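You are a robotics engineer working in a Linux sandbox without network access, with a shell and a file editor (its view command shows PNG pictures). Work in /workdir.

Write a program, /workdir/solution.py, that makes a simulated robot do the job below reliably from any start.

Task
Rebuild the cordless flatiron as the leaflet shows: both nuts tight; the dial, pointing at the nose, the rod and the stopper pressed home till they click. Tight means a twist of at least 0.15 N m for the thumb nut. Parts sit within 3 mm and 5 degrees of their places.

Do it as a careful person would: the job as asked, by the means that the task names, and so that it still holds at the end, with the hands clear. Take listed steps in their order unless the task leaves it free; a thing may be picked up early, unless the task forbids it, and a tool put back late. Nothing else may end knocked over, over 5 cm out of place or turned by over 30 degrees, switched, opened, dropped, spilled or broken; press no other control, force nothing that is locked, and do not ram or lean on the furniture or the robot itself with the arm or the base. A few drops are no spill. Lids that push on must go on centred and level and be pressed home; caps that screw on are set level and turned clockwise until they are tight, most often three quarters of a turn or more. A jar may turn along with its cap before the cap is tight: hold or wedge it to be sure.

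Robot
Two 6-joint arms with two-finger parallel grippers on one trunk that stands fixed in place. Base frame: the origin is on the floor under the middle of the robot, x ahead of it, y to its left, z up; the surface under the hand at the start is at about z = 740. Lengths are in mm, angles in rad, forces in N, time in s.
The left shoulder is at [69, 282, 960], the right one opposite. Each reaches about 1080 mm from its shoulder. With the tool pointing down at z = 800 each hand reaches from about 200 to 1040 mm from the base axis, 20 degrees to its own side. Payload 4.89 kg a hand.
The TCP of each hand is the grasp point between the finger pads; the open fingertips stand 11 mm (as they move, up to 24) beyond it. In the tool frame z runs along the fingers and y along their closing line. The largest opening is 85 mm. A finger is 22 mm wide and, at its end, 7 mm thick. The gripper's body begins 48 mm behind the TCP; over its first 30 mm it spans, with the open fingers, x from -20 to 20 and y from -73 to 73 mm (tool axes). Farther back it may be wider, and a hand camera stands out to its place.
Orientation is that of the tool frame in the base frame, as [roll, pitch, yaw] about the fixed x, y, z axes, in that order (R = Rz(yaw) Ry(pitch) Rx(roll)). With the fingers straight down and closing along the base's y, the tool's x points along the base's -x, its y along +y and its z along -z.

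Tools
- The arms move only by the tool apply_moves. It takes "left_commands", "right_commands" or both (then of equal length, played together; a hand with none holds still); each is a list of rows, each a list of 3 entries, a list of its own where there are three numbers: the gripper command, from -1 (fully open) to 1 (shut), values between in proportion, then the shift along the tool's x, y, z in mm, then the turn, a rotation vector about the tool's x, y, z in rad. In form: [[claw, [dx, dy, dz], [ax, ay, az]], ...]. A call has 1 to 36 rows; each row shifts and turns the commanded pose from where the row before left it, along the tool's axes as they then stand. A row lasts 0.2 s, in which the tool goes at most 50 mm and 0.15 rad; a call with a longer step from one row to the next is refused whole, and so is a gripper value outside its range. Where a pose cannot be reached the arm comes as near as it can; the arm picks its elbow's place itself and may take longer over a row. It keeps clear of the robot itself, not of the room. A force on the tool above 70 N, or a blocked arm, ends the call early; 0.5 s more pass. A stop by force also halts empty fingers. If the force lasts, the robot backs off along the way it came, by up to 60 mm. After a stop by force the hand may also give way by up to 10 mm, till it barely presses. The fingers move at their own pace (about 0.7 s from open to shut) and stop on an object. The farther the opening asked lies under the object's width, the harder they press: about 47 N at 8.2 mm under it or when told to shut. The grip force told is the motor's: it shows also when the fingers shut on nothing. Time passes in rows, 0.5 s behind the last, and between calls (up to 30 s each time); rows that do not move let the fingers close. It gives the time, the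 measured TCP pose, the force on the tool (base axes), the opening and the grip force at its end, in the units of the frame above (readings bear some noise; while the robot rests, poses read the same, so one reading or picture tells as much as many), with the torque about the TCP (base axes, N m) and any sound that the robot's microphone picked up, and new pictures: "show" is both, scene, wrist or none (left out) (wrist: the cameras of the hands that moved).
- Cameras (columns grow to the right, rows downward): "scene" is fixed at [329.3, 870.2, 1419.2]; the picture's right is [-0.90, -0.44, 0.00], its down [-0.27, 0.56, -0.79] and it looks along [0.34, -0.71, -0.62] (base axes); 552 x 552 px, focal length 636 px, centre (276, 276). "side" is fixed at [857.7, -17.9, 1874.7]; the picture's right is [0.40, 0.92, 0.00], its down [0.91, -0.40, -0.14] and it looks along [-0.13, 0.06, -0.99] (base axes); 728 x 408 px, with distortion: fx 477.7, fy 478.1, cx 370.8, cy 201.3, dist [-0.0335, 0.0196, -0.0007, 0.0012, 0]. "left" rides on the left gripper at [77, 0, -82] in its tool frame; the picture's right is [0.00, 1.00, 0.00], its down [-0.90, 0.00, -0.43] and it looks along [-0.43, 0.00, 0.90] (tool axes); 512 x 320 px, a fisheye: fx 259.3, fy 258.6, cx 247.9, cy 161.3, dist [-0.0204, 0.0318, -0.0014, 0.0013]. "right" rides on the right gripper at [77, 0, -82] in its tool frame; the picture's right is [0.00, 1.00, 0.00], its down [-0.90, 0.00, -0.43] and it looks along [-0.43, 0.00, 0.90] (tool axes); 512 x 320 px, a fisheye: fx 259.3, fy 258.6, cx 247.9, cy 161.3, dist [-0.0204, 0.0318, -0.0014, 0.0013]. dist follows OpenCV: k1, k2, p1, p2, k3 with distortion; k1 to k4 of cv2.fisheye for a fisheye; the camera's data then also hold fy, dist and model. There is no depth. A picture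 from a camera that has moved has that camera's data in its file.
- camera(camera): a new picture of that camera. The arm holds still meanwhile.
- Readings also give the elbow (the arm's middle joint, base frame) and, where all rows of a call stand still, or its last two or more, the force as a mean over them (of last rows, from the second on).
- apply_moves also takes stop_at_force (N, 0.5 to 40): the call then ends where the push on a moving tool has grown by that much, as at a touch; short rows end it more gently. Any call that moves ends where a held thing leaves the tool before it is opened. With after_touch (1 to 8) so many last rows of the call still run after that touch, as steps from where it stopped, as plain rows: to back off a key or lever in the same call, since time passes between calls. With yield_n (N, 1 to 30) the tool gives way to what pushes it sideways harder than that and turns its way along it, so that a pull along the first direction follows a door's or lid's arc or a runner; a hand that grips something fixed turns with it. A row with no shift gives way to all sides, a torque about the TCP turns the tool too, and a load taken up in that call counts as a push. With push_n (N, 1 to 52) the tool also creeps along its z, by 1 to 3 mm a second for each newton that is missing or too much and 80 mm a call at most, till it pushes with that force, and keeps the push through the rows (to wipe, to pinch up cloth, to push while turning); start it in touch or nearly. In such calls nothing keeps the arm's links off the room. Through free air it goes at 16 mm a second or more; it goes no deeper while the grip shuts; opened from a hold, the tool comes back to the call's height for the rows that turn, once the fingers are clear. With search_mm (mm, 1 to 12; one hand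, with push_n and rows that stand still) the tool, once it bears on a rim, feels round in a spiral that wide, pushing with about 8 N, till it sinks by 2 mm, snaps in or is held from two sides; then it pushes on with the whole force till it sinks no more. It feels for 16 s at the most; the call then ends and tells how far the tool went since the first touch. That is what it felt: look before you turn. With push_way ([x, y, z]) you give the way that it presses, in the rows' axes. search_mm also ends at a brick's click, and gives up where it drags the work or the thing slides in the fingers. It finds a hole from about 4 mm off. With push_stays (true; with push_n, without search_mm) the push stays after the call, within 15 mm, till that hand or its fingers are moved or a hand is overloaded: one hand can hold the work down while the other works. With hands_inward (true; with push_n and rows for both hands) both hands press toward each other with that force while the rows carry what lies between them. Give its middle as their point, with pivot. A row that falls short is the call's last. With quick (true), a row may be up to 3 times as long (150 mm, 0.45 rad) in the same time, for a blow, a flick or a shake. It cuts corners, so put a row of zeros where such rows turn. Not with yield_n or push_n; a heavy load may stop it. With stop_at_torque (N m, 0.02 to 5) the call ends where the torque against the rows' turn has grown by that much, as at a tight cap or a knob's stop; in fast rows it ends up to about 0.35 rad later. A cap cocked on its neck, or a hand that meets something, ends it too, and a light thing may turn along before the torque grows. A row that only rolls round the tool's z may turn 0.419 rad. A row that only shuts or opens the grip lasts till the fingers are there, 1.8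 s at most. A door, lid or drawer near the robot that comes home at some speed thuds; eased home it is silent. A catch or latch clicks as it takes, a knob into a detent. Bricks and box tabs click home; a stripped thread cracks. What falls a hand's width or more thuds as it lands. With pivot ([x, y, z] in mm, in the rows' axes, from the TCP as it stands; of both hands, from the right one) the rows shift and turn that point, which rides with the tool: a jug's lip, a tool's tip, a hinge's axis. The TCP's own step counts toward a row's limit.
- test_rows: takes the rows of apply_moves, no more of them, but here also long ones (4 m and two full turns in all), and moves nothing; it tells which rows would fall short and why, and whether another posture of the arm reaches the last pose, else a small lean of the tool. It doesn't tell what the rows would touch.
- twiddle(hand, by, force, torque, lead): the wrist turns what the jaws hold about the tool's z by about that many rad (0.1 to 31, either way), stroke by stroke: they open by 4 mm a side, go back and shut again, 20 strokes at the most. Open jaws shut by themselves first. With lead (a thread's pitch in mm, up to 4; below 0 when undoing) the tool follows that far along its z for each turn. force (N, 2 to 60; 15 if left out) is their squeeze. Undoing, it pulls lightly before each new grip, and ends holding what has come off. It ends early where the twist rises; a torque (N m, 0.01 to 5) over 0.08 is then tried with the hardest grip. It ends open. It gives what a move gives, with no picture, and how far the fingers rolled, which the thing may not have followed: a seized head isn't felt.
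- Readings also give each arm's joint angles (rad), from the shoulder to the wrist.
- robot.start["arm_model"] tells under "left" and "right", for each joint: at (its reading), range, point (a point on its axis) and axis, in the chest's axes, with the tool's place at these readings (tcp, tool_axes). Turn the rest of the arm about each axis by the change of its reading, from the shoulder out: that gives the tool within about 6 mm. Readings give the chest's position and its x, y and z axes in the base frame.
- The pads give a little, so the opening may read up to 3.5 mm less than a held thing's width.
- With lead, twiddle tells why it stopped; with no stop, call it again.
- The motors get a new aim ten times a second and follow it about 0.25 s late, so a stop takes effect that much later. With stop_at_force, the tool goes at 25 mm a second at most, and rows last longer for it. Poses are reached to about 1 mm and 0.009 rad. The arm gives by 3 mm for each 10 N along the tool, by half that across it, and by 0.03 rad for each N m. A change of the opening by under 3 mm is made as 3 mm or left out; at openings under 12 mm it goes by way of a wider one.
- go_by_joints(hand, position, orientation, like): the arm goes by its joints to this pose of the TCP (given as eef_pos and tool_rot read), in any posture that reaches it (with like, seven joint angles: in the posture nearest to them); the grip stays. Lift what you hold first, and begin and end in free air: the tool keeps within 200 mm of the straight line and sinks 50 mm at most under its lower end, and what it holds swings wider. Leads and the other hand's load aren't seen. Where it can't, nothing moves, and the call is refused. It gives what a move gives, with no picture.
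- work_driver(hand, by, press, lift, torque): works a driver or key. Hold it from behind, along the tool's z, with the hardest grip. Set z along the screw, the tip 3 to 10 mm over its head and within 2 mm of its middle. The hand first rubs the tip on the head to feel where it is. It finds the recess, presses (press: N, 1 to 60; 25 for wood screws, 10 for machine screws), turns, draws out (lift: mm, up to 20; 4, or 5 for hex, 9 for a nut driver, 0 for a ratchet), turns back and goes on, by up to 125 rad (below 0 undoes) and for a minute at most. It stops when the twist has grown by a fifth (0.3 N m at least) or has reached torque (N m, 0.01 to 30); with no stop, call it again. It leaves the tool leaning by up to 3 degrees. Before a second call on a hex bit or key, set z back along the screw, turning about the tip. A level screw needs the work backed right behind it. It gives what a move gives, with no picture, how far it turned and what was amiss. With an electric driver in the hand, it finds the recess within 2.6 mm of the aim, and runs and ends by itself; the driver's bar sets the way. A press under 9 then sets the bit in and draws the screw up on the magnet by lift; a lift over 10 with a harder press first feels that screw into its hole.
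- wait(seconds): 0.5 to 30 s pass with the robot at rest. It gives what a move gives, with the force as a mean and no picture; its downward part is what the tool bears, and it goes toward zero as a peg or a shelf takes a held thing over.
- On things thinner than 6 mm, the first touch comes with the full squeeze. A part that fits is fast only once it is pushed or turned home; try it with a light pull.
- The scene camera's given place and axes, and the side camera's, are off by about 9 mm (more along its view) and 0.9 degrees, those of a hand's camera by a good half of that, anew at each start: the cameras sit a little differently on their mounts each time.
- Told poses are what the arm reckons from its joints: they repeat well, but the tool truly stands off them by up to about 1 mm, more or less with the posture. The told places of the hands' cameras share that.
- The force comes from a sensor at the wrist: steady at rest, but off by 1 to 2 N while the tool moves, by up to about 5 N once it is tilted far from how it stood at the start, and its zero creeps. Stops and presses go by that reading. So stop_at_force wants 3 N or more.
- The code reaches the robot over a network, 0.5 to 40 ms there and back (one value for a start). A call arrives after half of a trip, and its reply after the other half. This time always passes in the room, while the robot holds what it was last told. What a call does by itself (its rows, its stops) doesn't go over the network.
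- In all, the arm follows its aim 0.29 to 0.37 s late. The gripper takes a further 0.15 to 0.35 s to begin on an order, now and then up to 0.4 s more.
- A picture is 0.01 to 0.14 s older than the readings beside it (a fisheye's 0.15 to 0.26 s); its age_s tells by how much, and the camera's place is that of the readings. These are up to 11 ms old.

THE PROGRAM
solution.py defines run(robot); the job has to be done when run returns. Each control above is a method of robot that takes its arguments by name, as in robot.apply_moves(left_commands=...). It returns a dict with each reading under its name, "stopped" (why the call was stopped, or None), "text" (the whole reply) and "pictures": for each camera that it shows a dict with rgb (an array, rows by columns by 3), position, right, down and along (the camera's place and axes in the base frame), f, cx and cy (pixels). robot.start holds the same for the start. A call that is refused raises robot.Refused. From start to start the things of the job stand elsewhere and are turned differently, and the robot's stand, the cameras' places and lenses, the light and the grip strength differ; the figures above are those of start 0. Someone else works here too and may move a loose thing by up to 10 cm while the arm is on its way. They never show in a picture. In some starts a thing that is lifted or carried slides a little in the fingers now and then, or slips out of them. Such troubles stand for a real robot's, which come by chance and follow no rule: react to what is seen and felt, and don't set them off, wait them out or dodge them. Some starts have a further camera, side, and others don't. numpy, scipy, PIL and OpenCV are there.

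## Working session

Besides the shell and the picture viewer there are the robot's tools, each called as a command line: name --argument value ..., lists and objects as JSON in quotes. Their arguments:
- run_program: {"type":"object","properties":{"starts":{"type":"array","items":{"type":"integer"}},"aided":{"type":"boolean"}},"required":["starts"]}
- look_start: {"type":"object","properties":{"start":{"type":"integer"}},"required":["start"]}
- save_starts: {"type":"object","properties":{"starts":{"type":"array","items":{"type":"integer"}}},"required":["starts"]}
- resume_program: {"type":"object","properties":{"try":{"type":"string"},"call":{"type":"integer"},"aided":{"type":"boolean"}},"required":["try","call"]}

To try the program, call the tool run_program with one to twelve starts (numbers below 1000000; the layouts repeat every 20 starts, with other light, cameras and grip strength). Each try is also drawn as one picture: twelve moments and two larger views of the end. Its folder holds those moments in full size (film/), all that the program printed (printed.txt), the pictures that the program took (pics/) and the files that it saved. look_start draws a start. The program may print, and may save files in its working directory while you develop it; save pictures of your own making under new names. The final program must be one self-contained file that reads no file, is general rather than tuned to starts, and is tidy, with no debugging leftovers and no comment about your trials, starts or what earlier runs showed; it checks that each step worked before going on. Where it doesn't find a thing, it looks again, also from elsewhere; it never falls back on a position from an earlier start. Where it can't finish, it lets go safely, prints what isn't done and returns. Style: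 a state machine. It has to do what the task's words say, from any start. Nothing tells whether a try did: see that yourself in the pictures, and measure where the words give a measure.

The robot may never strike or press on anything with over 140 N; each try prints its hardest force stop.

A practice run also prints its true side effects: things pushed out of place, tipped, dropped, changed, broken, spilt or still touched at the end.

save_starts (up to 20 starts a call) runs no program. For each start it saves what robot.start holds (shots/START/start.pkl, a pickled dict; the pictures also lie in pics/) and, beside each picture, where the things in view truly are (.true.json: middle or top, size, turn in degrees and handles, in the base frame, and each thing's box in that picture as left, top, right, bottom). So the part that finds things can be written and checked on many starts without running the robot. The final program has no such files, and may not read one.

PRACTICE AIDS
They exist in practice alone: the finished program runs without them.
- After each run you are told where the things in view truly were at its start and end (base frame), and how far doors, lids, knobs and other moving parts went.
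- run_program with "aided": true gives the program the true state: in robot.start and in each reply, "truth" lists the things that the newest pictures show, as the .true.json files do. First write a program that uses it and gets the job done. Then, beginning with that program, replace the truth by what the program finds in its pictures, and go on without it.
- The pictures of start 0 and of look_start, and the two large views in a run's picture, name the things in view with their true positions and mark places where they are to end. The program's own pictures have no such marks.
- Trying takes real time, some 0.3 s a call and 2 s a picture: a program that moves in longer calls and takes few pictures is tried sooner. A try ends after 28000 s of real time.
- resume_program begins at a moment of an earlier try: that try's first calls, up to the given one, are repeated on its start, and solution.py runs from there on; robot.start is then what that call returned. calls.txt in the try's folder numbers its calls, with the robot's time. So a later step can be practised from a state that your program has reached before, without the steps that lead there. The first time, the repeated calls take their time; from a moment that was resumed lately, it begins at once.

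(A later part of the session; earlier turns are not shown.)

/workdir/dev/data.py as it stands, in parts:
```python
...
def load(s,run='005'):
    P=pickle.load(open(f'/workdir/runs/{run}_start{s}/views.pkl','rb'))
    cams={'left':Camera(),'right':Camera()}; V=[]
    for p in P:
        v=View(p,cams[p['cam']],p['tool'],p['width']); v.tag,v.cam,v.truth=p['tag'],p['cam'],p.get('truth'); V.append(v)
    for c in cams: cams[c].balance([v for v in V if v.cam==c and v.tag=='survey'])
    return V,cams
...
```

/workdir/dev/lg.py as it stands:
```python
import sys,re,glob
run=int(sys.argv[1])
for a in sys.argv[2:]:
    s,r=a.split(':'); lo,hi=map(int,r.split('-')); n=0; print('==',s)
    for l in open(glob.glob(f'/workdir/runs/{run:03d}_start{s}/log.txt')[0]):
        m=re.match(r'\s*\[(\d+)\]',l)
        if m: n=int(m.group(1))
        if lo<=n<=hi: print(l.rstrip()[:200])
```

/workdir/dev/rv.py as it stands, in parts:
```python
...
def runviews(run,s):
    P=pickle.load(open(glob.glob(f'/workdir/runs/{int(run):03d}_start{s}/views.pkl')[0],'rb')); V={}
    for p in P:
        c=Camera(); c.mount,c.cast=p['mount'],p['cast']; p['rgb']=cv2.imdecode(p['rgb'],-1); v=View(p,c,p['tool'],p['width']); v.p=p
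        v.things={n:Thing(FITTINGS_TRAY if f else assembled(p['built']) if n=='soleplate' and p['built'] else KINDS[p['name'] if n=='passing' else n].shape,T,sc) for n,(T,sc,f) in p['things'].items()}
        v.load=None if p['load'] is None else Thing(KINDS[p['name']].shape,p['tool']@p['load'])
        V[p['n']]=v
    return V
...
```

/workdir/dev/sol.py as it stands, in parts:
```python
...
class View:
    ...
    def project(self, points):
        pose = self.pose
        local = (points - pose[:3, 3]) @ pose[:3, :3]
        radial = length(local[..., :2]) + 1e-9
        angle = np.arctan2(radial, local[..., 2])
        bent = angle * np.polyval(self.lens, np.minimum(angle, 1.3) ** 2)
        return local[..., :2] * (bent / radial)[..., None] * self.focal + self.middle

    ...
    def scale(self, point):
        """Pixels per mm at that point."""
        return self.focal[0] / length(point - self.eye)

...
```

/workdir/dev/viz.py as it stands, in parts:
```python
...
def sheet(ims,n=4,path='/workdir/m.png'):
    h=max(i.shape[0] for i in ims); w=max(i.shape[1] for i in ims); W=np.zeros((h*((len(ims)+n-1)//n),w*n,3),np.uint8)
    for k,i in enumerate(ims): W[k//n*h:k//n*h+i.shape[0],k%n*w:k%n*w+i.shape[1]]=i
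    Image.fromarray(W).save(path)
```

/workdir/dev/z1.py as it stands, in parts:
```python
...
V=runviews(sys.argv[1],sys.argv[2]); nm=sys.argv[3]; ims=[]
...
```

```bash
cd /workdir/dev; export OMP_NUM_THREADS=1 OPENBLAS_NUM_THREADS=1; cat sl.py; python sl.py 10 | cut -c1-200; echo; for f in ../runs/*/log.txt; do grep -H -B12 "left the tool" $f | grep -v SETBACK | awk -v f=$f '/ (MOUNT|SET_DOWN|GRIP) /{st=$0} /left the tool/{sub(/.*log.txt./,"",st); print f, st}' ; done | cut -c1-150; ls ../runs | wc -l
```

```text
import sys,glob,re,numpy as np
for run in sys.argv[1:]:
  for d in sorted(glob.glob(f'/workdir/runs/{int(run):03d}_*')):
    out=[]
    for l in open(d+'/log.txt'):
        if l.startswith('['): st=l.split(None,3)[3].strip()[:-2]; k=0; prev=np.zeros(6)
        if l.startswith('  load'):
            k+=1; a=np.array(' '.join(re.findall(r'\[(.*?)\]',l)[:2]).split(),float)
            if (np.abs(a-prev)>[2,2,2,4,4,6]).any(): out.append(f'{st}#{k} {a[:3]} {a[3:]}')
            prev=a
    print(d[-8:],'; '.join(out))
start101 MOUNT gasket#1 [-1.8  0.5  2.4] [ 0.3 -6.6  0.2]
start104 MOUNT handle#1 [-0.5  0.9  2.4] [-0.5 -0.  -0.2]
start109 
start111 
start202 
start210 
start214 
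start215 MOUNT handle#1 [-0.3  0.1  3.1] [ 0.3  0.1 -0.1]
start216 
start217 
start218 MOUNT gasket#1 [-1.5  0.6  2.5] [ 0.1 -6.5  0.2]; MOUNT gasket#1 [-1.9  0.4  1.5] [ -0.9 -26.   -2.2]; MOUNT handle#1 [0.6 0.6 4.6] [-0.5 -0.2  0.1]
start219 

../runs/007_start4/log.txt [262] t=427 cpu=31 MOUNT front nut r
../runs/008_start10/log.txt [194] t=287 cpu=25 MOUNT heel block l
../runs/008_start2/log.txt   plan MOUNT pitch 0 cost 2.1 yaw -15.0 lee 0
../runs/008_start2/log.txt   plan MOUNT pitch 0 cost 2.1 yaw -15.0 lee 0
../runs/009_start100/log.txt [438] t=998 cpu=43 MOUNT stopper r
../runs/009_start105/log.txt [115] t=186 cpu=24 MOUNT skirt l
../runs/009_start106/log.txt 
../runs/009_start106/log.txt 
../runs/009_start106/log.txt 
../runs/009_start106/log.txt 
../runs/009_start108/log.txt 
../runs/009_start108/log.txt 
../runs/009_start108/log.txt 
../runs/009_start108/log.txt 
../runs/009_start108/log.txt 
../runs/009_start109/log.txt   plan SET_DOWN pitch -12 cost 2.8 yaw 15.13 lee 0
../runs/009_start113/log.txt 
../runs/009_start113/log.txt 
../runs/009_start113/log.txt 
../runs/009_start113/log.txt 
../runs/010_start101/log.txt [118] t=193 cpu=30 MOUNT gasket r
../runs/010_start104/log.txt [271] t=400 cpu=40 MOUNT heel block l
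../runs/010_start109/log.txt   plan SET_DOWN pitch -45 cost 5.6 yaw 144.59 lee 0
../runs/010_start111/log.txt   plan SET_DOWN pitch -90 cost 7.7 yaw 119.35 lee 0
../runs/010_start215/log.txt [83] t=144 cpu=27 MOUNT gasket r
../runs/010_start216/log.txt [285] t=452 cpu=42 MOUNT front nut r
../runs/010_start218/log.txt [86] t=140 cpu=23 MOUNT gasket r
47
```

```bash
cd /workdir/dev; export OMP_NUM_THREADS=1 OPENBLAS_NUM_THREADS=1; cat z1.py; cat > z4.py <<'E'
from rv import *
# zoom on the load in given views: run start:n,n ...
ims=[]
for a in sys.argv[2:]:
    s,ns=a.split(':'); V=runviews(sys.argv[1],s)
    for r in ns.split(','):
        lo,hi=(list(map(int,r.split('-')))*2)[:2]
        for n,v in V.items():
            if lo<=n<=hi:
                t=v.load or v.things.get(v.p['name'])
                if t is None: continue
                c=v.project(t.centre); h=max(12,int(t.shape.radius*v.scale(t.centre)*1.3)); k=300/(2*h)
                M=np.float32([[k,0,150-k*c[0]],[0,k,150-k*c[1]]]); im=cv2.warpAffine((255*(v.rgb/255.)**.7).astype(np.uint8),M,(300,300),flags=cv2.INTER_CUBIC)
                cv2.putText(im,f"{s}:{n} {v.p['state']}",(3,14),0,.5,(0,255,0),1,cv2.LINE_AA); ims.append(im)
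sheet(ims,min(5,len(ims)))
E
python z4.py 10 101:70-75,92,99-101 215:78,85 218:109-111,123
```

```text
# zoomed crops about a truth thing: run start name n1,n2,...
from rv import *
V=runviews(sys.argv[1],sys.argv[2]); nm=sys.argv[3]; ims=[]
for r in sys.argv[4].split(','):
    lo,hi=(list(map(int,r.split('-')))*2)[:2]
    for n,v in V.items():
        if lo<=n<=hi:
            for t in v.p['truth'] or []:
                if nm in t['name']:
                    c=np.array(t['centre']); px=v.project(c); r_=max(25,.75*max(t['size'])*v.scale(c)); k=320/(2*r_)
                    if not v.inside(px): continue
                    M=np.array([[k,0,160-k*px[0]],[0,k,160-k*px[1]]]); im=cv2.warpAffine(v.rgb,M,(320,320),flags=cv2.INTER_CUBIC)
                    cv2.putText(im,str(n),(3,14),0,.5,(0,255,0),1); ims.append(im); last=t
print(last); sheet(ims[:15],5)
```

View /workdir/m.png

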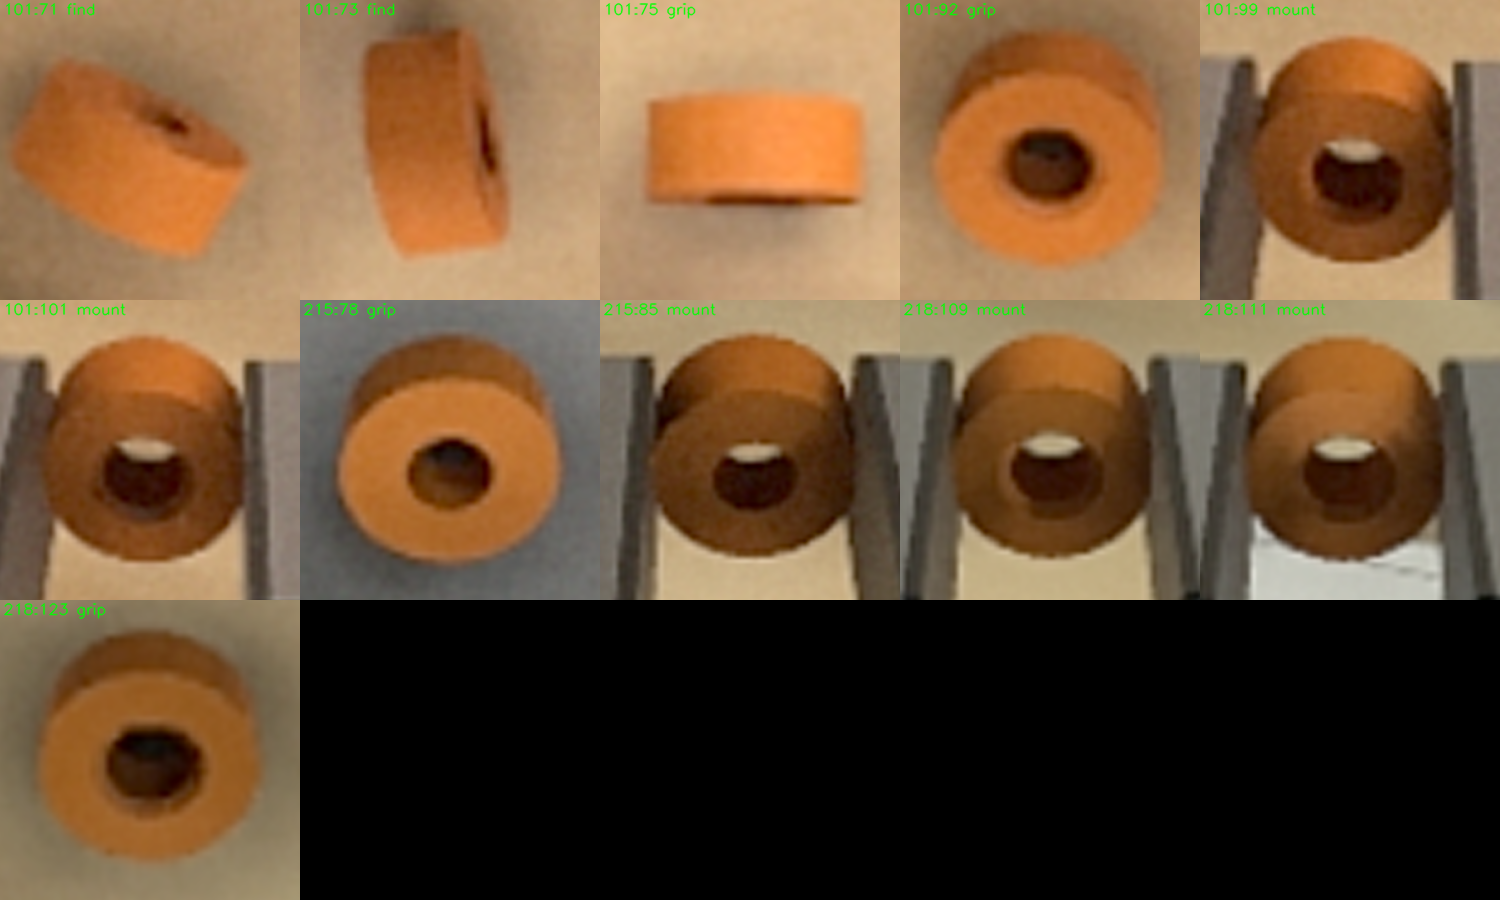

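```bash
cd /workdir; ls shots | tr '\n' ' '; python - <<'E'
import json,glob,collections
T=collections.defaultdict(list)
for d in sorted(glob.glob('shots/*'),key=lambda s:int(s.split('/')[1]) if s.split('/')[1].isdigit() else -1):
    seen={}
    for f in glob.glob(d+'/**/*.true.json',recursive=True):
        j=json.load(open(f))
        for t in (j if isinstance(j,list) else j.get('things',[])):
            seen[t['name']]=t
    for n in ('steam gasket','filler stopper','anti-scale rod','thumb nut','thermostat dial'):
        if n in seen: T[n].append((d.split('/')[1],seen[n].get('tilt'),round(seen[n]['centre'][2])))
for n in T: print(n,T[n])
print(seen['steam gasket'])
E
cd dev; grep -h -A1 "FIND gasket" ../runs/0*/log.txt | grep found | awk '{print $NF}' | sort | uniq -c; for f in ../runs/0*/log.txt; do grep -m1 -A1 "FIND gasket" $f | grep found | grep -v "tilt 0$" | sed "s|^|$f|"; done
```

```text
0 1 10 11 12 13 14 15 16 17 18 19 2 3 4 5 6 7 8 9 steam gasket [('0', 0, 751), ('1', 34, 750), ('2', 0, 751), ('3', 0, 751), ('4', 0, 745), ('5', 0, 751), ('6', 0, 751), ('7', 0, 751), ('8', 0, 751), ('9', 0, 751), ('10', 0, 751), ('11', 0, 751), ('12', 0, 751), ('13', 0, 751), ('14', 0, 751), ('15', 0, 751), ('16', 0, 751), ('17', 0, 751), ('18', 0, 751), ('19', 0, 751)]
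filler stopper [('0', 180, 757), ('1', 92, 755), ('2', 92, 755), ('3', 180, 757), ('4', 180, 757), ('5', 92, 755), ('6', 92, 755), ('7', 92, 755), ('8', 92, 755), ('9', 92, 755), ('10', 92, 755), ('11', 92, 749), ('12', 92, 749), ('13', 92, 755), ('14', 92, 755), ('15', 92, 755), ('16', 92, 755), ('17', 92, 755), ('18', 92, 755), ('19', 92, 755)]
anti-scale rod [('0', 84, 754), ('1', 84, 754), ('2', 92, 756), ('3', 92, 756), ('4', 84, 754), ('5', 84, 754), ('6', 106, 756), ('7', 84, 754), ('8', 84, 754), ('9', 92, 756), ('10', 84, 754), ('11', 84, 754), ('12', 84, 754), ('13', 84, 754), ('14', 91, 756), ('15', 84, 754), ('16', 84, 754), ('17', 84, 754), ('18', 84, 754), ('19', 84, 754)]
thumb nut [('0', 0, 754), ('1', 0, 754), ('2', 0, 754), ('3', 0, 748), ('4', 0, 754), ('5', 0, 754), ('6', 0, 754), ('7', 0, 754), ('8', 0, 754), ('9', 0, 754), ('10', 0, 754), ('11', 0, 748), ('12', 0, 754), ('13', 0, 748), ('14', 0, 754), ('15', 0, 754), ('16', 0, 754), ('17', 0, 754), ('18', 0, 754), ('19', 0, 748)]
thermostat dial [('0', 0, 752), ('1', 0, 752), ('2', 0, 752), ('3', 0, 752), ('4', 0, 752), ('5', 0, 752), ('6', 0, 752), ('7', 0, 752), ('8', 0, 746), ('9', 0, 752), ('10', 0, 752), ('11', 0, 752), ('12', 0, 752), ('13', 0, 752), ('14', 0, 752), ('15', 0, 752), ('16', 0, 752), ('17', 0, 752), ('18', 0, 752), ('19', 0, 752)]
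{'name': 'steam gasket', 'centre': [591.0, -390.0, 751.0], 'size': [22.0, 21.0, 10.0], 'yaw': 136.0, 'tilt': 0, 'foot_top_z': [746.0, 755.0], 'box': [-48, 108, -40, 119]}
     29 0
      5 180
      2 90
../runs/010_start101/log.txt  found [ 541.3 -274.1  750.9] yaw 21.53 tilt 90.0 score 0.76 err [ 0.3 -0.1  0.9] true yaw -68.0 tilt 90
```

```bash
cd /workdir/dev; export OMP_NUM_THREADS=1 OPENBLAS_NUM_THREADS=1; python lg.py 10 111:375-404 109:402-435 109:449-484 104:536-575; sed -i 's/\*1.3))/*float(os.environ.get("K",1.3))))/; s/^ims=\[\]/import os\nims=[]/' z4.py; K=4 python z4.py 10 111:376-382,396-400 109:403-406,421-423,432-435 104:554-560
```

```text
== 111
[375] t=905 cpu=41 FIND stopper r
  found [ 545.3 -427.9  749.4] yaw -60.65 tilt 92.0 score 0.62 err [0.3 0.1 0.4] true yaw 33.0 tilt 92
[379] t=911 cpu=41 GRIP stopper r
  plan SET_DOWN pitch -90 cost 7.7 yaw 119.35 lee 0
    [382]  z 803.4 F [ 0.5 -1.1  0.6] w 36.1 g 0.1
    [387] {'stop_at_force': 7} z 775.0 F [ 0.1 -1.1  1. ] w 36.1 g 0.1
    [388]  z 777.5 F [-0.6 -0.5  8.2] w 12.5 g 18.4
    [389]  z 806.9 F [ 0.2 -0.4 -0.1] w 9.5 g 0.5 stopped in row 3: the held thing left the tool
  SETBACK grip the stopper did not come up
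[389] t=925 cpu=42 RECOVER stopper r
    [390]  z 807.0 F [ 0.1 -0.1 -0.3] w 36.5 g 0.0
    [392]  z 847.1 F [ 0.3 -1.1  0. ] w 85.1 g 0.0
[392] t=929 cpu=42 FIND stopper r
  SETBACK find (missing)
[392] t=929 cpu=42 SEARCH stopper r
[396] t=935 cpu=43 FIND stopper r
  found [ 547.7 -426.9  749.4] yaw -60.31 tilt 92.0 score 0.65 err [0.7 0.1 0.4] true yaw 32.0 tilt 93
[400] t=940 cpu=43 GRIP stopper r
  SETBACK grip the fingers cannot get at the stopper
[400] t=940 cpu=44 RECOVER stopper r
[400] t=940 cpu=44 FIND stopper r
  found [ 547.6 -426.8  749.4] yaw -60.02 tilt 92.0 score 0.68 err [0.6 0.2 0.4] true yaw 32.0 tilt 93
[404] t=945 cpu=45 GRIP stopper r
  SETBACK grip the fingers cannot get at the stopper
[404] t=945 cpu=46 RECOVER stopper r
== 109
[402] t=989 cpu=48 FIND stopper r
  found [ 579.  -384.3  755.4] yaw 27.16 tilt 92.0 score 0.41 err [ 0.  -0.3  0.4] true yaw 123.0 tilt 92
[406] t=995 cpu=49 GRIP stopper r
  SETBACK grip the fingers cannot get at the stopper
[406] t=995 cpu=49 RECOVER stopper r
[406] t=995 cpu=49 FIND stopper r
  found [ 577.9 -384.4  756.3] yaw 26.07 tilt 90.2 score 0.47 err [-1.1 -0.4  1.3] true yaw 123.0 tilt 92
[410] t=1000 cpu=51 GRIP stopper r
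  SETBACK grip the fingers cannot get at the stopper
[410] t=1000 cpu=51 RECOVER stopper r
[411] t=1004 cpu=51 FIND stopper r
  found [ 579.1 -384.1  755.4] yaw 27.96 tilt 92.0 score 0.41 err [ 0.1 -0.1  0.4] true yaw 123.0 tilt 92
[415] t=1008 cpu=52 GRIP stopper r
  SETBACK grip the fingers cannot get at the stopper
[415] t=1008 cpu=53 RECOVER stopper r
[415] t=1008 cpu=53 FIND stopper r
  found [ 578.1 -387.6  755.4] yaw -35.41 tilt 92.0 score 0.28 err [-0.9 -3.6  0.4] true yaw 123.0 tilt 92
[419] t=1013 cpu=54 GRIP stopper r
  plan SET_DOWN pitch -45 cost 5.6 yaw 144.59 lee 0
    [422]  z 809.8 F [-0.3 -0.2 -0.4] w 35.7 g 0.1
    [427] {'stop_at_force': 7} z 772.6 F [-0.2 -0.2 -0.8] w 35.7 g 0.1
    [428]  z 772.8 F [-0.4 -1.  -0.5] w 7.6 g 0.0 stopped in row 1: the held thing left the tool
    [429]  z 772.7 F [ 0.  -0.6 -1.1] w 35.9 g 0.0
  SETBACK grip the fingers did not close on the stopper
[429] t=1031 cpu=55 RECOVER stopper r
    [431]  z 822.6 F [ 0.1  0.7 -1.4] w 85.3 g 0.0
[431] t=1034 cpu=55 FIND stopper r
  found [ 580.2 -386.8  757. ] yaw 63.77 tilt 92.47 score 0.47 err [-0.8 -0.8  2. ] true yaw 157.0 tilt 92
[435] t=1040 cpu=56 GRIP stopper r
  SETBACK grip the fingers cannot get at the stopper
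[435] t=1040 cpu=57 RECOVER stopper r
== 109
[449] t=1060 cpu=62 GRIP stopper r
  SETBACK grip the fingers cannot get at the stopper
[449] t=1060 cpu=62 RECOVER stopper r
[449] t=1060 cpu=62 FIND stopper r
  SETBACK find (missing)
[453] t=1065 cpu=63 SEARCH stopper r
[457] t=1071 cpu=64 FIND stopper r
  found [ 575.7 -393.6  757.9] yaw -122.93 tilt 95.21 score 0.35 err [-5.3 -7.6  2.9] true yaw 157.0 tilt 92
[461] t=1076 cpu=65 GRIP stopper r
  plan SET_DOWN pitch -90 cost 7.7 yaw 57.07 lee 0
    [464]  z 811.7 F [-0.1  0.4 -1. ] w 36.3 g 0.0
    [467] {'stop_at_force': 7} z 783.4 F [1.  1.  0.2] w 36.3 g 0.0
    [468]  z 787.6 F [-0.4  0.4 10.2] w 2.1 g 4.2
    [469]  z 788.6 F [ 0.8  0.2 -0.7] w 35.9 g 0.1
  SETBACK grip the fingers did not close on the stopper
[469] t=1088 cpu=66 RECOVER stopper r
    [471]  z 823.2 F [ 0.7  0.5 -0.5] w 85.3 g 0.1
[471] t=1091 cpu=66 FIND stopper r
  found [ 580.9 -386.1  755.4] yaw 66.05 tilt 92.0 score 0.51 err [-0.1 -0.1  0.4] true yaw 159.0 tilt 93
[475] t=1095 cpu=67 GRIP stopper r
  SETBACK grip the fingers cannot get at the stopper
[475] t=1095 cpu=67 RECOVER stopper r
[476] t=1098 cpu=67 FIND stopper r
  found [ 580.9 -386.4  755.4] yaw 65.14 tilt 92.0 score 0.54 err [-0.1 -0.4  0.4] true yaw 159.0 tilt 93
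[480] t=1102 cpu=68 GRIP stopper r
  SETBACK grip the fingers cannot get at the stopper
[480] t=1102 cpu=69 RECOVER stopper r
[480] t=1102 cpu=69 FIND stopper r
  found [ 580.8 -386.4  755.4] yaw 66.13 tilt 92.0 score 0.53 err [-0.2 -0.4  0.4] true yaw 159.0 tilt 93
[484] t=1108 cpu=70 GRIP stopper r
  SETBACK grip the fingers cannot get at the stopper
[484] t=1108 cpu=71 FINISH stopper r
== 104
[536] t=1095 cpu=58 FIND stopper r
  found [ 664.5 -335.4  757.4] yaw -0.0 tilt 180.0 score 0.44 err [0.5 0.6 0.4] true yaw -120.0 tilt 180
[540] t=1100 cpu=59 GRIP stopper r
  plan SET_DOWN pitch -135 cost 2.0 yaw -0.0 lee 0
    [543]  z 814.0 F [0.2 0.9 0.7] w 29.6 g 0.1
    [545] {'stop_at_force': 7} z 773.9 F [0.3 0.9 1.3] w 29.6 g 0.1
    [546]  z 773.7 F [-0.2  0.4  0.5] w 18.0 g 28.6
[547] t=1112 cpu=60 SET_DOWN stopper r
    [549] {'stop_at_force': 5} z 768.3 F [-0.7 -0.2  0.6] w 18.0 g 29.5
    [550] {'push_n': 4} z 766.7 F [-2.5 -0.7  4.7] w 18.0 g 28.6
    [551]  z 766.7 F [0.  0.4 0.6] w 36.8 g 0.0
    [553]  z 814.3 F [-0.7  0.1 -1.1] w 85.2 g 0.0
[553] t=1123 cpu=60 FIND stopper r
  found [ 520.2 -238.9  746.8] yaw 179.6 tilt 97.11 score 0.71 err [ 0.2  0.1 -2.2] true yaw -91.0 tilt 93
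[557] t=1127 cpu=61 GRIP stopper r
  plan SET_DOWN pitch -90 cost 4.2 yaw -0.4 lee 0
    [560]  z 800.6 F [ 0.7 -0.1  0.6] w 36.0 g 0.1
    [565] {'stop_at_force': 7} z 766.4 F [ 0.1 -0.3  0.9] w 36.0 g 0.0
    [566]  z 766.4 F [0.3 0.1 1. ] w 17.6 g 33.1
  SETBACK grip the stopper did not come up
[567] t=1140 cpu=61 RECOVER stopper r
    [568]  z 795.9 F [0.1 0.4 0.3] w 36.0 g 0.1
    [570]  z 836.2 F [0.3 0.4 0.5] w 85.2 g 0.1
[570] t=1144 cpu=61 FIND stopper r
  SETBACK find (missing)
[570] t=1144 cpu=61 SEARCH stopper r
[574] t=1148 cpu=62 FIND stopper r
  found [ 531.3 -224.3  749.4] yaw -157.72 tilt 92.0 score 0.6 err [-0.7  0.7  0.4] true yaw -69.0 tilt 93
```

View /workdir/m.png

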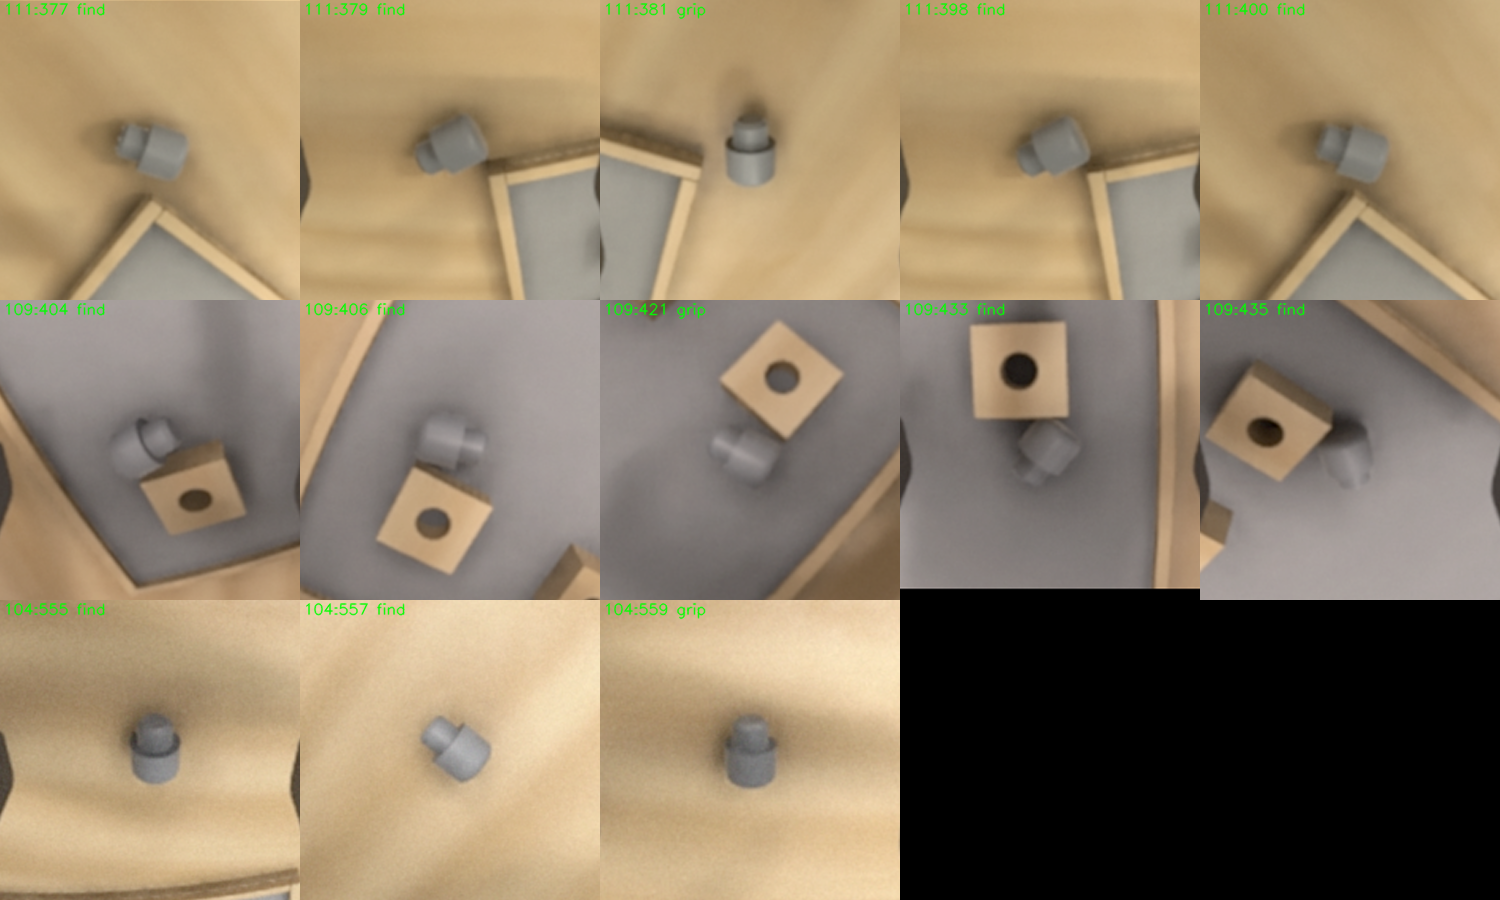

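```bash
cd /workdir/dev; cat src/30_vision.py; sed -n 40,80p src/35_finding.py; cat ed.py
```

```text
# --------------------------------------------------------------------------
# Pictures, and fitting shapes to them
# --------------------------------------------------------------------------

CAMERA_MOUNT = frame((77, 0, -82), (-0.3487, -0.3487, 1.5420))
EDGE_CHANNELS = np.array([[0.30, 0.50, 0.20], [0.8, -0.8, 0.0], [0.3, 0.3, -0.6]], np.float32)


class Camera:
    """What is learnt about a hand camera: its pose on the hand and its colour cast."""

    def __init__(self):
        self.mount = CAMERA_MOUNT
        self.cast = np.array([0.0, 0.0, 5.0])

    def balance(self, views, points):
        """Takes the colour cast from points that lie mostly on the table's wood."""
        pixels = [(view, *view.project(points[view.shows(points)]).astype(int).T) for view in views]
        casts = np.concatenate([view.tone[rows, columns] for view, columns, rows in pixels]) - WOOD.colour[:3]
        burnt = np.concatenate([view.burnt[rows, columns] for view, columns, rows in pixels])
        self.cast = np.median(casts, axis=0)
        wood = (np.abs(casts - self.cast) < (0.14, 0.1, 0.6)).all(1) & ~burnt
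        if wood.any():
            self.cast[:2] = np.median(casts[wood, :2], axis=0)


class View:
    """A hand camera's picture with the pose and opening of the hand that took it."""

    def __init__(self, picture, camera, tool, width, carried=()):
        self.rgb = np.asarray(picture["rgb"])
        self.focal = np.array([picture["f"], picture.get("fy", picture["f"])])
        self.middle = np.array([picture["cx"], picture["cy"]])
        self.lens = np.r_[np.asarray(picture["dist"])[::-1], 1.0]
        self.size = np.array(self.rgb.shape[1::-1])
        self.camera, self.tool = camera, tool
        self.fingers = Thing(finger_shape(round(width)), tool)
        self.carried = carried
        self._orientations = {}

    @property
    def pose(self):
        return self.tool @ self.camera.mount

    @property
    def eye(self):
        return self.pose[:3, 3]

    def project(self, points):
        pose = self.pose
        local = (points - pose[:3, 3]) @ pose[:3, :3]
        radial = length(local[..., :2]) + 1e-9
        angle = np.arctan2(radial, local[..., 2])
        bent = angle * np.polyval(self.lens, np.minimum(angle, 1.3) ** 2)
        return local[..., :2] * (bent / radial)[..., None] * self.focal + self.middle

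    def ground(self, pixels, z):
        """Where the rays through these pixels come down to the height z."""
        flat = (np.asarray(pixels, float) - self.middle) / self.focal
        bent = angle = length(flat)
        for _ in range(4):
            angle = bent / np.polyval(self.lens, angle ** 2)
        local = np.concatenate([unit(flat) * np.sin(angle)[..., None], np.cos(angle)[..., None]], -1)
        rays = local @ self.pose[:3, :3].T
        return self.eye + rays * ((z - self.eye[2]) / np.minimum(rays[..., 2], -0.05))[..., None]

    def scale(self, point):
        """Pixels per mm at that point."""
        return self.focal[0] / length(point - self.eye)

    def inside(self, pixels, border=4):
        return (((pixels > border) & (pixels < self.size - 1 - border)).all(-1)
                & (length((pixels - self.middle) / self.focal) < 1.0))

    def shows(self, points, others=()):
        """Which points lie in the picture with nothing in front of them."""
        seen = self.inside(self.project(points))
        for thing, margin in [(near, 2.0) for near in (self.fingers, *self.carried)] + [(other, 0.0) for other in others]:
            seen[seen] = ~thing.hides(points[seen], self.eye, margin)
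        return seen

    def silhouette(self, things, margin=0):
        """The pixels that these things cover, grown by so many."""
        covered = np.zeros(self.rgb.shape[:2], np.uint8)
        for thing in things:
            for cloud in thing.shape.clouds:
                pixels = self.project(moved(thing.pose, cloud))
                pixels = pixels[length((pixels - self.middle) / self.focal) < 1.4]
                if len(pixels):
                    cv2.fillConvexPoly(covered, cv2.convexHull(pixels.round().astype(np.int32)), 1)
        return cv2.dilate(covered, disc(margin)) > 0

    @cached_property
    def open_pixels(self):
        """The pixels that show the room, not the fingers or the lens's rim."""
        pixels = np.indices(self.size).T
        return self.inside(pixels, 1) & ~self.silhouette([self.fingers, *self.carried], 12)

    @cached_property
    def tone(self):
        """The logarithms of red over green, of blue over green, and of green."""
        logs = np.log(cv2.GaussianBlur(self.rgb.astype(np.float32), (0, 0), 1.0) + 6)
        return logs @ np.array([[1, 0, 0], [-1, -1, 1], [0, 1, 0]], np.float32)

    @cached_property
    def burnt(self):
        """The pixels whose red is overexposed."""
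        return cv2.blur(self.rgb[..., 0], (3, 3)) > 246

    @cached_property
    def colours(self):
        """The tone without cast and overexposure, and fourthly how much lighter it is than the table nearby."""
        tone = self.tone - self.camera.cast.astype(np.float32)
        lightness = tone[..., 2] + 0.7 * tone[..., 1] + 0.35  # alike for wood and felt, and near zero
        table = (self.open_pixels & (np.abs(lightness) < 0.42)).astype(np.float32)
        nearby = cv2.GaussianBlur(table * lightness, (0, 0), 20) / (cv2.GaussianBlur(table, (0, 0), 20) + 0.02)
        warm = np.minimum(-0.6 * tone[self.burnt, 1], WOOD.colour[0])
        tone[self.burnt, 0] = np.maximum(tone[self.burnt, 0], warm)
        tone[(self.rgb[..., 1] > 240) & (self.rgb[..., 2] > 222), :2] = NEUTRAL.colour[:2]
        return np.dstack([tone, lightness - nearby])

    def likeness(self, paint):
        """How much each pixel looks like this paint, from 0 to 1."""
        misfit = (self.colours - np.float32(paint.colour)) / np.float32(paint.spread)
        return 1 / (1 + (misfit * misfit).sum(2) ** 3)

    def bumps(self, clear):
        """How much lighter small spots are than the grey around them, as is the top of a grey thing on felt."""
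        grey = cv2.erode(clear * (self.likeness(NEUTRAL) > 0.5), disc(2))
        near, wide = (cv2.GaussianBlur(grey * self.tone[..., 2], (0, 0), blur)
                      / (cv2.GaussianBlur(grey, (0, 0), blur) + 1e-4) for blur in (3.5, 9))
        return grey * np.clip(near - wide, -0.1, 0.1)

    def slopes(self, blur):
        """The colour gradient along columns and along rows."""
        image = cv2.GaussianBlur(self.rgb.astype(np.float32) @ EDGE_CHANNELS.T, (0, 0), blur)
        return [cv2.Scharr(image, cv2.CV_32F, dx, 1 - dx, scale=1 / 32) for dx in (1, 0)]

    @cached_property
    def fine_slopes(self):
        return self.slopes(0.6)

    @cached_property
    def grain(self):
        """The gradient that noise alone makes."""
        return max(0.5, float(np.median(length(self.fine_slopes[0][::3, ::3]))))

    def orientations(self, blur):
        """Edge directions as doubled angles; long where an edge is distinct."""
        if blur not in self._orientations:
            gx, gy = self.slopes(blur)
            xx, yy, xy = (gx * gx).sum(2), (gy * gy).sum(2), (gx * gy).sum(2)
            floor = (2.0 * self.grain / blur) ** 2 + 0.5 * cv2.GaussianBlur(xx + yy, (0, 0), 2 * blur)
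            self._orientations[blur] = np.stack([xx - yy, 2 * xy], -1) / (xx + yy + floor)[..., None]
        return self._orientations[blur]


def disc(radius):
    return cv2.getStructuringElement(cv2.MORPH_ELLIPSE, (2 * round(radius) + 1,) * 2)


def sample(image, pixels, kind=cv2.INTER_LINEAR):
    return cv2.remap(image, np.asarray(pixels, np.float32), None, kind)


def outline(view, thing):
    """The edges that face the camera: points, pixels, normals, pixel lengths, and which must show."""
    points, steps, left, right, is_mark = thing.shape.edges
    eye = moved(inverse(thing.pose), view.eye)
    sight = unit(eye - points)
    facing_left, facing_right = (sight * left).sum(1), (sight * right).sum(1)
    sure = (facing_left * facing_right < 0) | (is_mark & (facing_left > 0.15))
    crease = (np.minimum(facing_left, facing_right) > 0.2) & ((left * right).sum(1) < 0.5)
    keep = np.flatnonzero(sure | crease)
    if len(thing.shape.solids) > 1:
        keep = keep[~thing.shape.hides(points[keep] + 1.5 * sight[keep], eye, -0.02)]
    points = moved(thing.pose, points[keep])
    pixels = view.project(points)
    along = (view.project(points + 0.1 * steps[keep] @ thing.pose[:3, :3].T) - pixels) * 10
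    return points, pixels, unit(along[:, ::-1] * (1, -1)), length(along), sure[keep]


class Matches:
    """The picture's edges that lie within `reach` pixels of a thing's outline."""

    def __init__(self, view, thing, others, reach):
        points, pixels, normals, sizes, sure = outline(view, thing)
        seen = view.shows(points + 1.5 * unit(view.eye - points), others)
        self.view = view
        self.expected = np.minimum(sizes, 3.0)[sure].sum()
        self.points, self.sure, self.weights = points[seen], sure[seen], np.minimum(sizes[seen], 3.0)
        pixels, normals = pixels[seen], normals[seen]
        self.slopes = np.stack([((view.project(self.points + 0.1 * axis) - pixels) * normals).sum(1) * 10
                                for axis in (X, Y, Z)], 1)
        self.offsets = self.strengths = np.zeros((0, 3))
        if seen.any():
            self._scan(pixels, normals, reach)

    def _scan(self, pixels, normals, reach):
        """Keeps the three strongest edges along each normal."""
        steps = np.arange(-reach - 0.5, reach + 0.6, 0.5)
        grid = pixels[:, None] + steps[:, None] * normals[:, None]
        gx, gy = (sample(slope, grid, cv2.INTER_CUBIC) for slope in self.view.fine_slopes)
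        nx, ny = normals[:, None, :1], normals[:, None, 1:]
        across, along = length(gx * nx + gy * ny), length(gy * nx - gx * ny)
        before, here, after = across[:, :-2], across[:, 1:-1], across[:, 2:]
        peaks = np.where((here > before) & (here >= after), np.maximum(here - along[:, 1:-1], 0), 0)
        places = steps[1:-1] + np.clip(0.25 * (after - before) / (2 * here - before - after + 1e-6), -0.3, 0.3)
        best = np.argsort(-peaks, axis=1)[:, :3]
        self.offsets, self.strengths = np.take_along_axis(places, best, 1), np.take_along_axis(peaks, best, 1)

    def rows(self, about):
        """Pixels of offset per shift and turn of the thing, in the axes of the pose `about`."""
        turning = np.cross(self.points - about[:3, 3], self.slopes)
        return np.hstack([self.slopes @ about[:3, :3], turning @ about[:3, :3]])

    def choose(self, expected, spread):
        """The likeliest edge for each piece: its offset and how far to trust it (0 to 1)."""
        nearness = np.exp(-0.5 * ((self.offsets - expected[:, None]) / spread) ** 2)
        pick = np.arange(len(nearness)), np.argmax(nearness * self.strengths, axis=1)
        strength = self.strengths[pick]
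        floor = 2.0 * self.view.grain + 0.15 * self.strengths[:, 0]
        return self.offsets[pick], nearness[pick] * strength ** 2 / (strength ** 2 + floor ** 2)


def solve(matches, rows, prior_offset, prior_spread, reach):
    """Robust least squares for a step that brings outlines onto the pictures' edges."""
    stiffness = 1 / np.asarray(prior_spread, float) ** 2
    step = np.zeros(len(stiffness))
    for spread in np.geomspace(max(0.6 * reach, 0.8), max(0.2 * reach, 0.7), 5):
        normal, right_side = np.diag(stiffness), -stiffness * prior_offset
        for match, row in zip(matches, rows):
            offsets, trust = match.choose(row @ step, spread)
            weighted = row.T * (trust * match.weights * np.where(match.sure, 1.0, 0.4))
            normal += weighted @ row
            right_side += weighted @ offsets
        step = np.linalg.solve(normal, right_side)
    return step


def support(thing, views, others=()):
    """The share of the thing's outline that the pictures show as edges."""
    found = seen = whole = 0.0
    for view in views:
        match = Matches(view, thing, others, 2.0)
        trust = match.choose(np.zeros(len(match.points)), 0.8)[1]
        found += (trust * match.weights)[match.sure].sum()
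        seen += match.weights[match.sure].sum()
        whole = max(whole, match.expected if len(match.points) else 0.0)
    return found / max(seen, 0.3 * whole, 10.0)


FLAT = (30, 30, 0.02, 1e-4, 1e-4, 0.5)
STANDING = (30, 30, 1, 1e-4, 1e-4, 0.5)
SEATED = (1, 1, 1, 0.01, 0.01, 0.1)
FREE = (10, 10, 10, 0.3, 0.3, 0.3)
AS_GRIPPED = (3, 0.5, 0.03, 1e-4, 1e-4, 0.1)
BETWEEN_PADS = (5, 0.5, 5, 0.01, 0.2, 0.05)


def fit(thing, views, freedom, others=(), reaches=(5, 3, 2), axes=np.eye(3)):
    """The thing moved onto its edges; `freedom` tells how far it may shift and turn in these axes."""
    fitted = Thing(thing.shape, thing.pose)
    total = np.zeros(6)
    for reach in reaches:
        about = frame(fitted.centre, axes)
        matches = [Matches(view, fitted, others, reach) for view in views]
        step = solve(matches, [match.rows(about) for match in matches], total, freedom, reach)
        fitted.pose = about @ frame(step[:3], step[3:]) @ inverse(about) @ fitted.pose
        total += step
    fitted.score = support(fitted, views, others)
    return fitted


def likeliest(things):
    return max(things, key=lambda thing: thing.score)


def evidence(thing, views):
    """The length of edge that the thing explains; it tells apart ways of lying that share an outline."""
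    return (thing.score - 0.25) * sum(Matches(view, thing, (), 1.0).expected for view in views)


def settle(thing, views, usual, wider, jolts, others=(), axes=np.eye(3), gain=0.12):
    """Fits the thing within its usual freedom, unless it fits clearly better within the wider one."""
    plain = fit(thing, views, usual, others, (8, 4, 3, 2), axes)
    about = frame(plain.centre, axes)
    starts = [plain.pose] + [about @ jolt @ inverse(about) @ plain.pose for jolt in jolts if plain.score < 0.6]
    free = likeliest(fit(Thing(thing.shape, pose), views, wider, others, (8, 5, 3, 2), axes) for pose in starts)
    return free if free.score > plain.score + gain else plain


def agreement(view, thing, shifts):
    """How well the picture's edges run along the thing's outline, for each shift over the table."""
    size = thing.shape.radius * view.scale(thing.centre)
    blur = 1.0 if size < 25 else 1.5 if size < 45 else 2.0 if size < 110 else 3.0
    points, pixels, normals, sizes, sure = outline(view, thing)
    used = np.flatnonzero(sure)[::1 + sure.sum() // 120]
    points, pixels, (nx, ny), weights = points[used], pixels[used], normals[used].T, np.sqrt(sizes[used])
    motion = np.stack([view.project(points + axis) - pixels for axis in (X, Y)], 1)
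    seen = sample(view.orientations(blur), pixels[:, None] + shifts[:, :2] @ motion)
    wanted = np.stack([nx * nx - ny * ny, 2 * nx * ny], 1) * (weights / weights.sum())[:, None]
    return np.einsum("psk,pk->s", seen, wanted.astype(np.float32))


def scan(views, shape, poses, radius, keep=3):
    """Slides each pose over the table by up to `radius`; returns those that meet most edges."""
    steps = np.linspace(-radius, radius, max(21, int(0.7 * radius)))
    shifts = box(steps, steps, [0])
    shifts = shifts[length(shifts) <= radius]
    results = []
    for pose in poses:
        scores = np.mean([agreement(view, Thing(shape, pose), shifts) for view in views], axis=0)
        results.append(Thing(shape, shifted(pose, shifts[scores.argmax()]), scores.max()))
    best = []
    for result in sorted(results, key=lambda thing: -thing.score):
        if len(best) < keep and all(gap(result.pose, other.pose)[1] > 0.4 for other in best):
            best.append(result)
    return best


def sighting(view, thing, others, radius):
    """Matches for a thing that this view may show up to `radius` mm off its place."""
    seen = fit(scan([view], thing.shape, [thing.pose], radius)[0], [view], FLAT, others, (4, 2))
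    match = Matches(view, seen, others, 2)
    displaced = match.points - moved(thing.pose @ inverse(seen.pose), match.points)
    match.offsets = match.offsets + (match.slopes * displaced).sum(1, keepdims=True)
    match.weights = match.weights * (seen.score > 0.3)
    return match


def calibrate(camera, views, things, others):
    """Finds the camera's true pose on the hand from views of things that lie flat.

    Moves the things to where they then appear and returns by how much they all rose.
    """
    spreads = np.r_[[5] * 3, [0.012] * 3, 3, [30, 30, 0.3] * len(things)]
    total = np.zeros(len(spreads))
    pairs = [(view, index) for view in views for index, thing in enumerate(things)
             if view.shows(thing.corners, others).mean() > 0.7]
    for radius, reach in ((18, 25), (8, 6), (0, 2.5), (0, 2)):
        matches, rows = [], []
        for view, index in pairs:
            thing, around = things[index], things[:index] + things[index + 1:] + others
            match = sighting(view, thing, around, radius) if radius else Matches(view, thing, around, reach)
            row = np.zeros((len(match.points), len(spreads)))
            own = match.rows(frame(thing.centre))
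            row[:, :6], row[:, 6] = -match.rows(view.pose), own[:, 2]
            row[:, 7 + 3 * index:10 + 3 * index] = own[:, [0, 1, 5]]
            matches.append(match)
            rows.append(row)
        step = solve(matches, rows, total, spreads, reach)
        total += step
        camera.mount = camera.mount @ frame(step[:3], step[3:6])
        for thing, (dx, dy, yaw) in zip(things, step[7:].reshape(-1, 3)):
            thing.pose = shifted(turned(thing.pose, yaw * Z, thing.centre), (dx, dy, step[6]))
    return total[6]


def blobs(share, shape, poses, allowed):
    """Yields, best first, the places where a chart shows the shape's footprint, with the poses that suit each."""
    scores = []
    for pose in poses:
        inner, edge, near, far = (footprint(Thing(shape, pose), margin) for margin in (0, 4, 16, 48))
        zones = ((inner, 1.0), (near - edge, -0.8), (far - near, -0.5 * (shape.radius < 35)))
        scores.append(cv2.filter2D(share, -1, sum(weight * zone / zone.sum() for zone, weight in zones)))
    scores = np.array(scores)
    best = scores.max(0) * allowed
    while best.max() > 0.03:
        cell = np.unravel_index(best.argmax(), best.shape)
        suited = (scores[:, *cell] > 0.8 * best[cell]) | (shape.radius < 50)
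        yield GRID[cell], best[cell], list(itertools.compress(poses, suited))
        best[length(GRID - GRID[cell]) < max(0.7 * shape.radius, 16)] = 0


def best_views(views, thing, others=(), count=3):
    """The views that show the thing largest and least hidden."""
    skin = moved(thing.pose, thing.shape.skin[::1 + len(thing.shape.skin) // 40])
    shares = [view.shows(skin + 3 * unit(view.eye - skin), others).mean() for view in views]
    ranked = sorted(zip(shares, views), key=lambda pair: -pair[0] ** 3 * pair[1].scale(thing.centre))
    return [view for share, view in ranked[:count] if share > 0.3]


def resting(shape, turn, yaw=0.0, place=(0, 0, 0)):
    """The pose of a shape that lies on the place, turned so and then by yaw."""
    pose = frame(turn=yaw * Z) @ frame(turn=turn) @ frame(-shape.centre)
    return shifted(pose, place - moved(pose, shape.corners)[:, 2].min() * Z)


def rest_poses(kind, rests):
    """The ways a thing may lie at the origin, in steps of yaw that move its outline by a few mm."""
    poses = []
    for turn in rests:
        period = kind.period if abs(frame(turn=turn)[2, 2]) > 0.99 else 2 * np.pi
        count = max(1, round(period / np.clip(7 / kind.shape.radius, 4 * DEG, 18 * DEG)))
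        poses += [resting(kind.shape, turn, yaw) for yaw in (np.arange(count) / count - 0.5) * period]
    return poses


def sub(path,*pairs):
    p='/workdir/dev/'+(path if '.' in path else 'src/'+[f for f in __import__('os').listdir('/workdir/dev/src') if f.startswith(path)][0]); s=open(p).read()
    for a,b in zip(pairs[::2],pairs[1::2]):
        if isinstance(a,tuple):
            i=s.index(a[0]); j=s.index(a[1],i+1) if a[1] else len(s); assert s.count(a[0])==1,a; s=s[:i]+b+s[j:]
        else:
            assert s.count(a)==1,(s.count(a),a); s=s.replace(a,b)
    open(p,'w').write(s)
```

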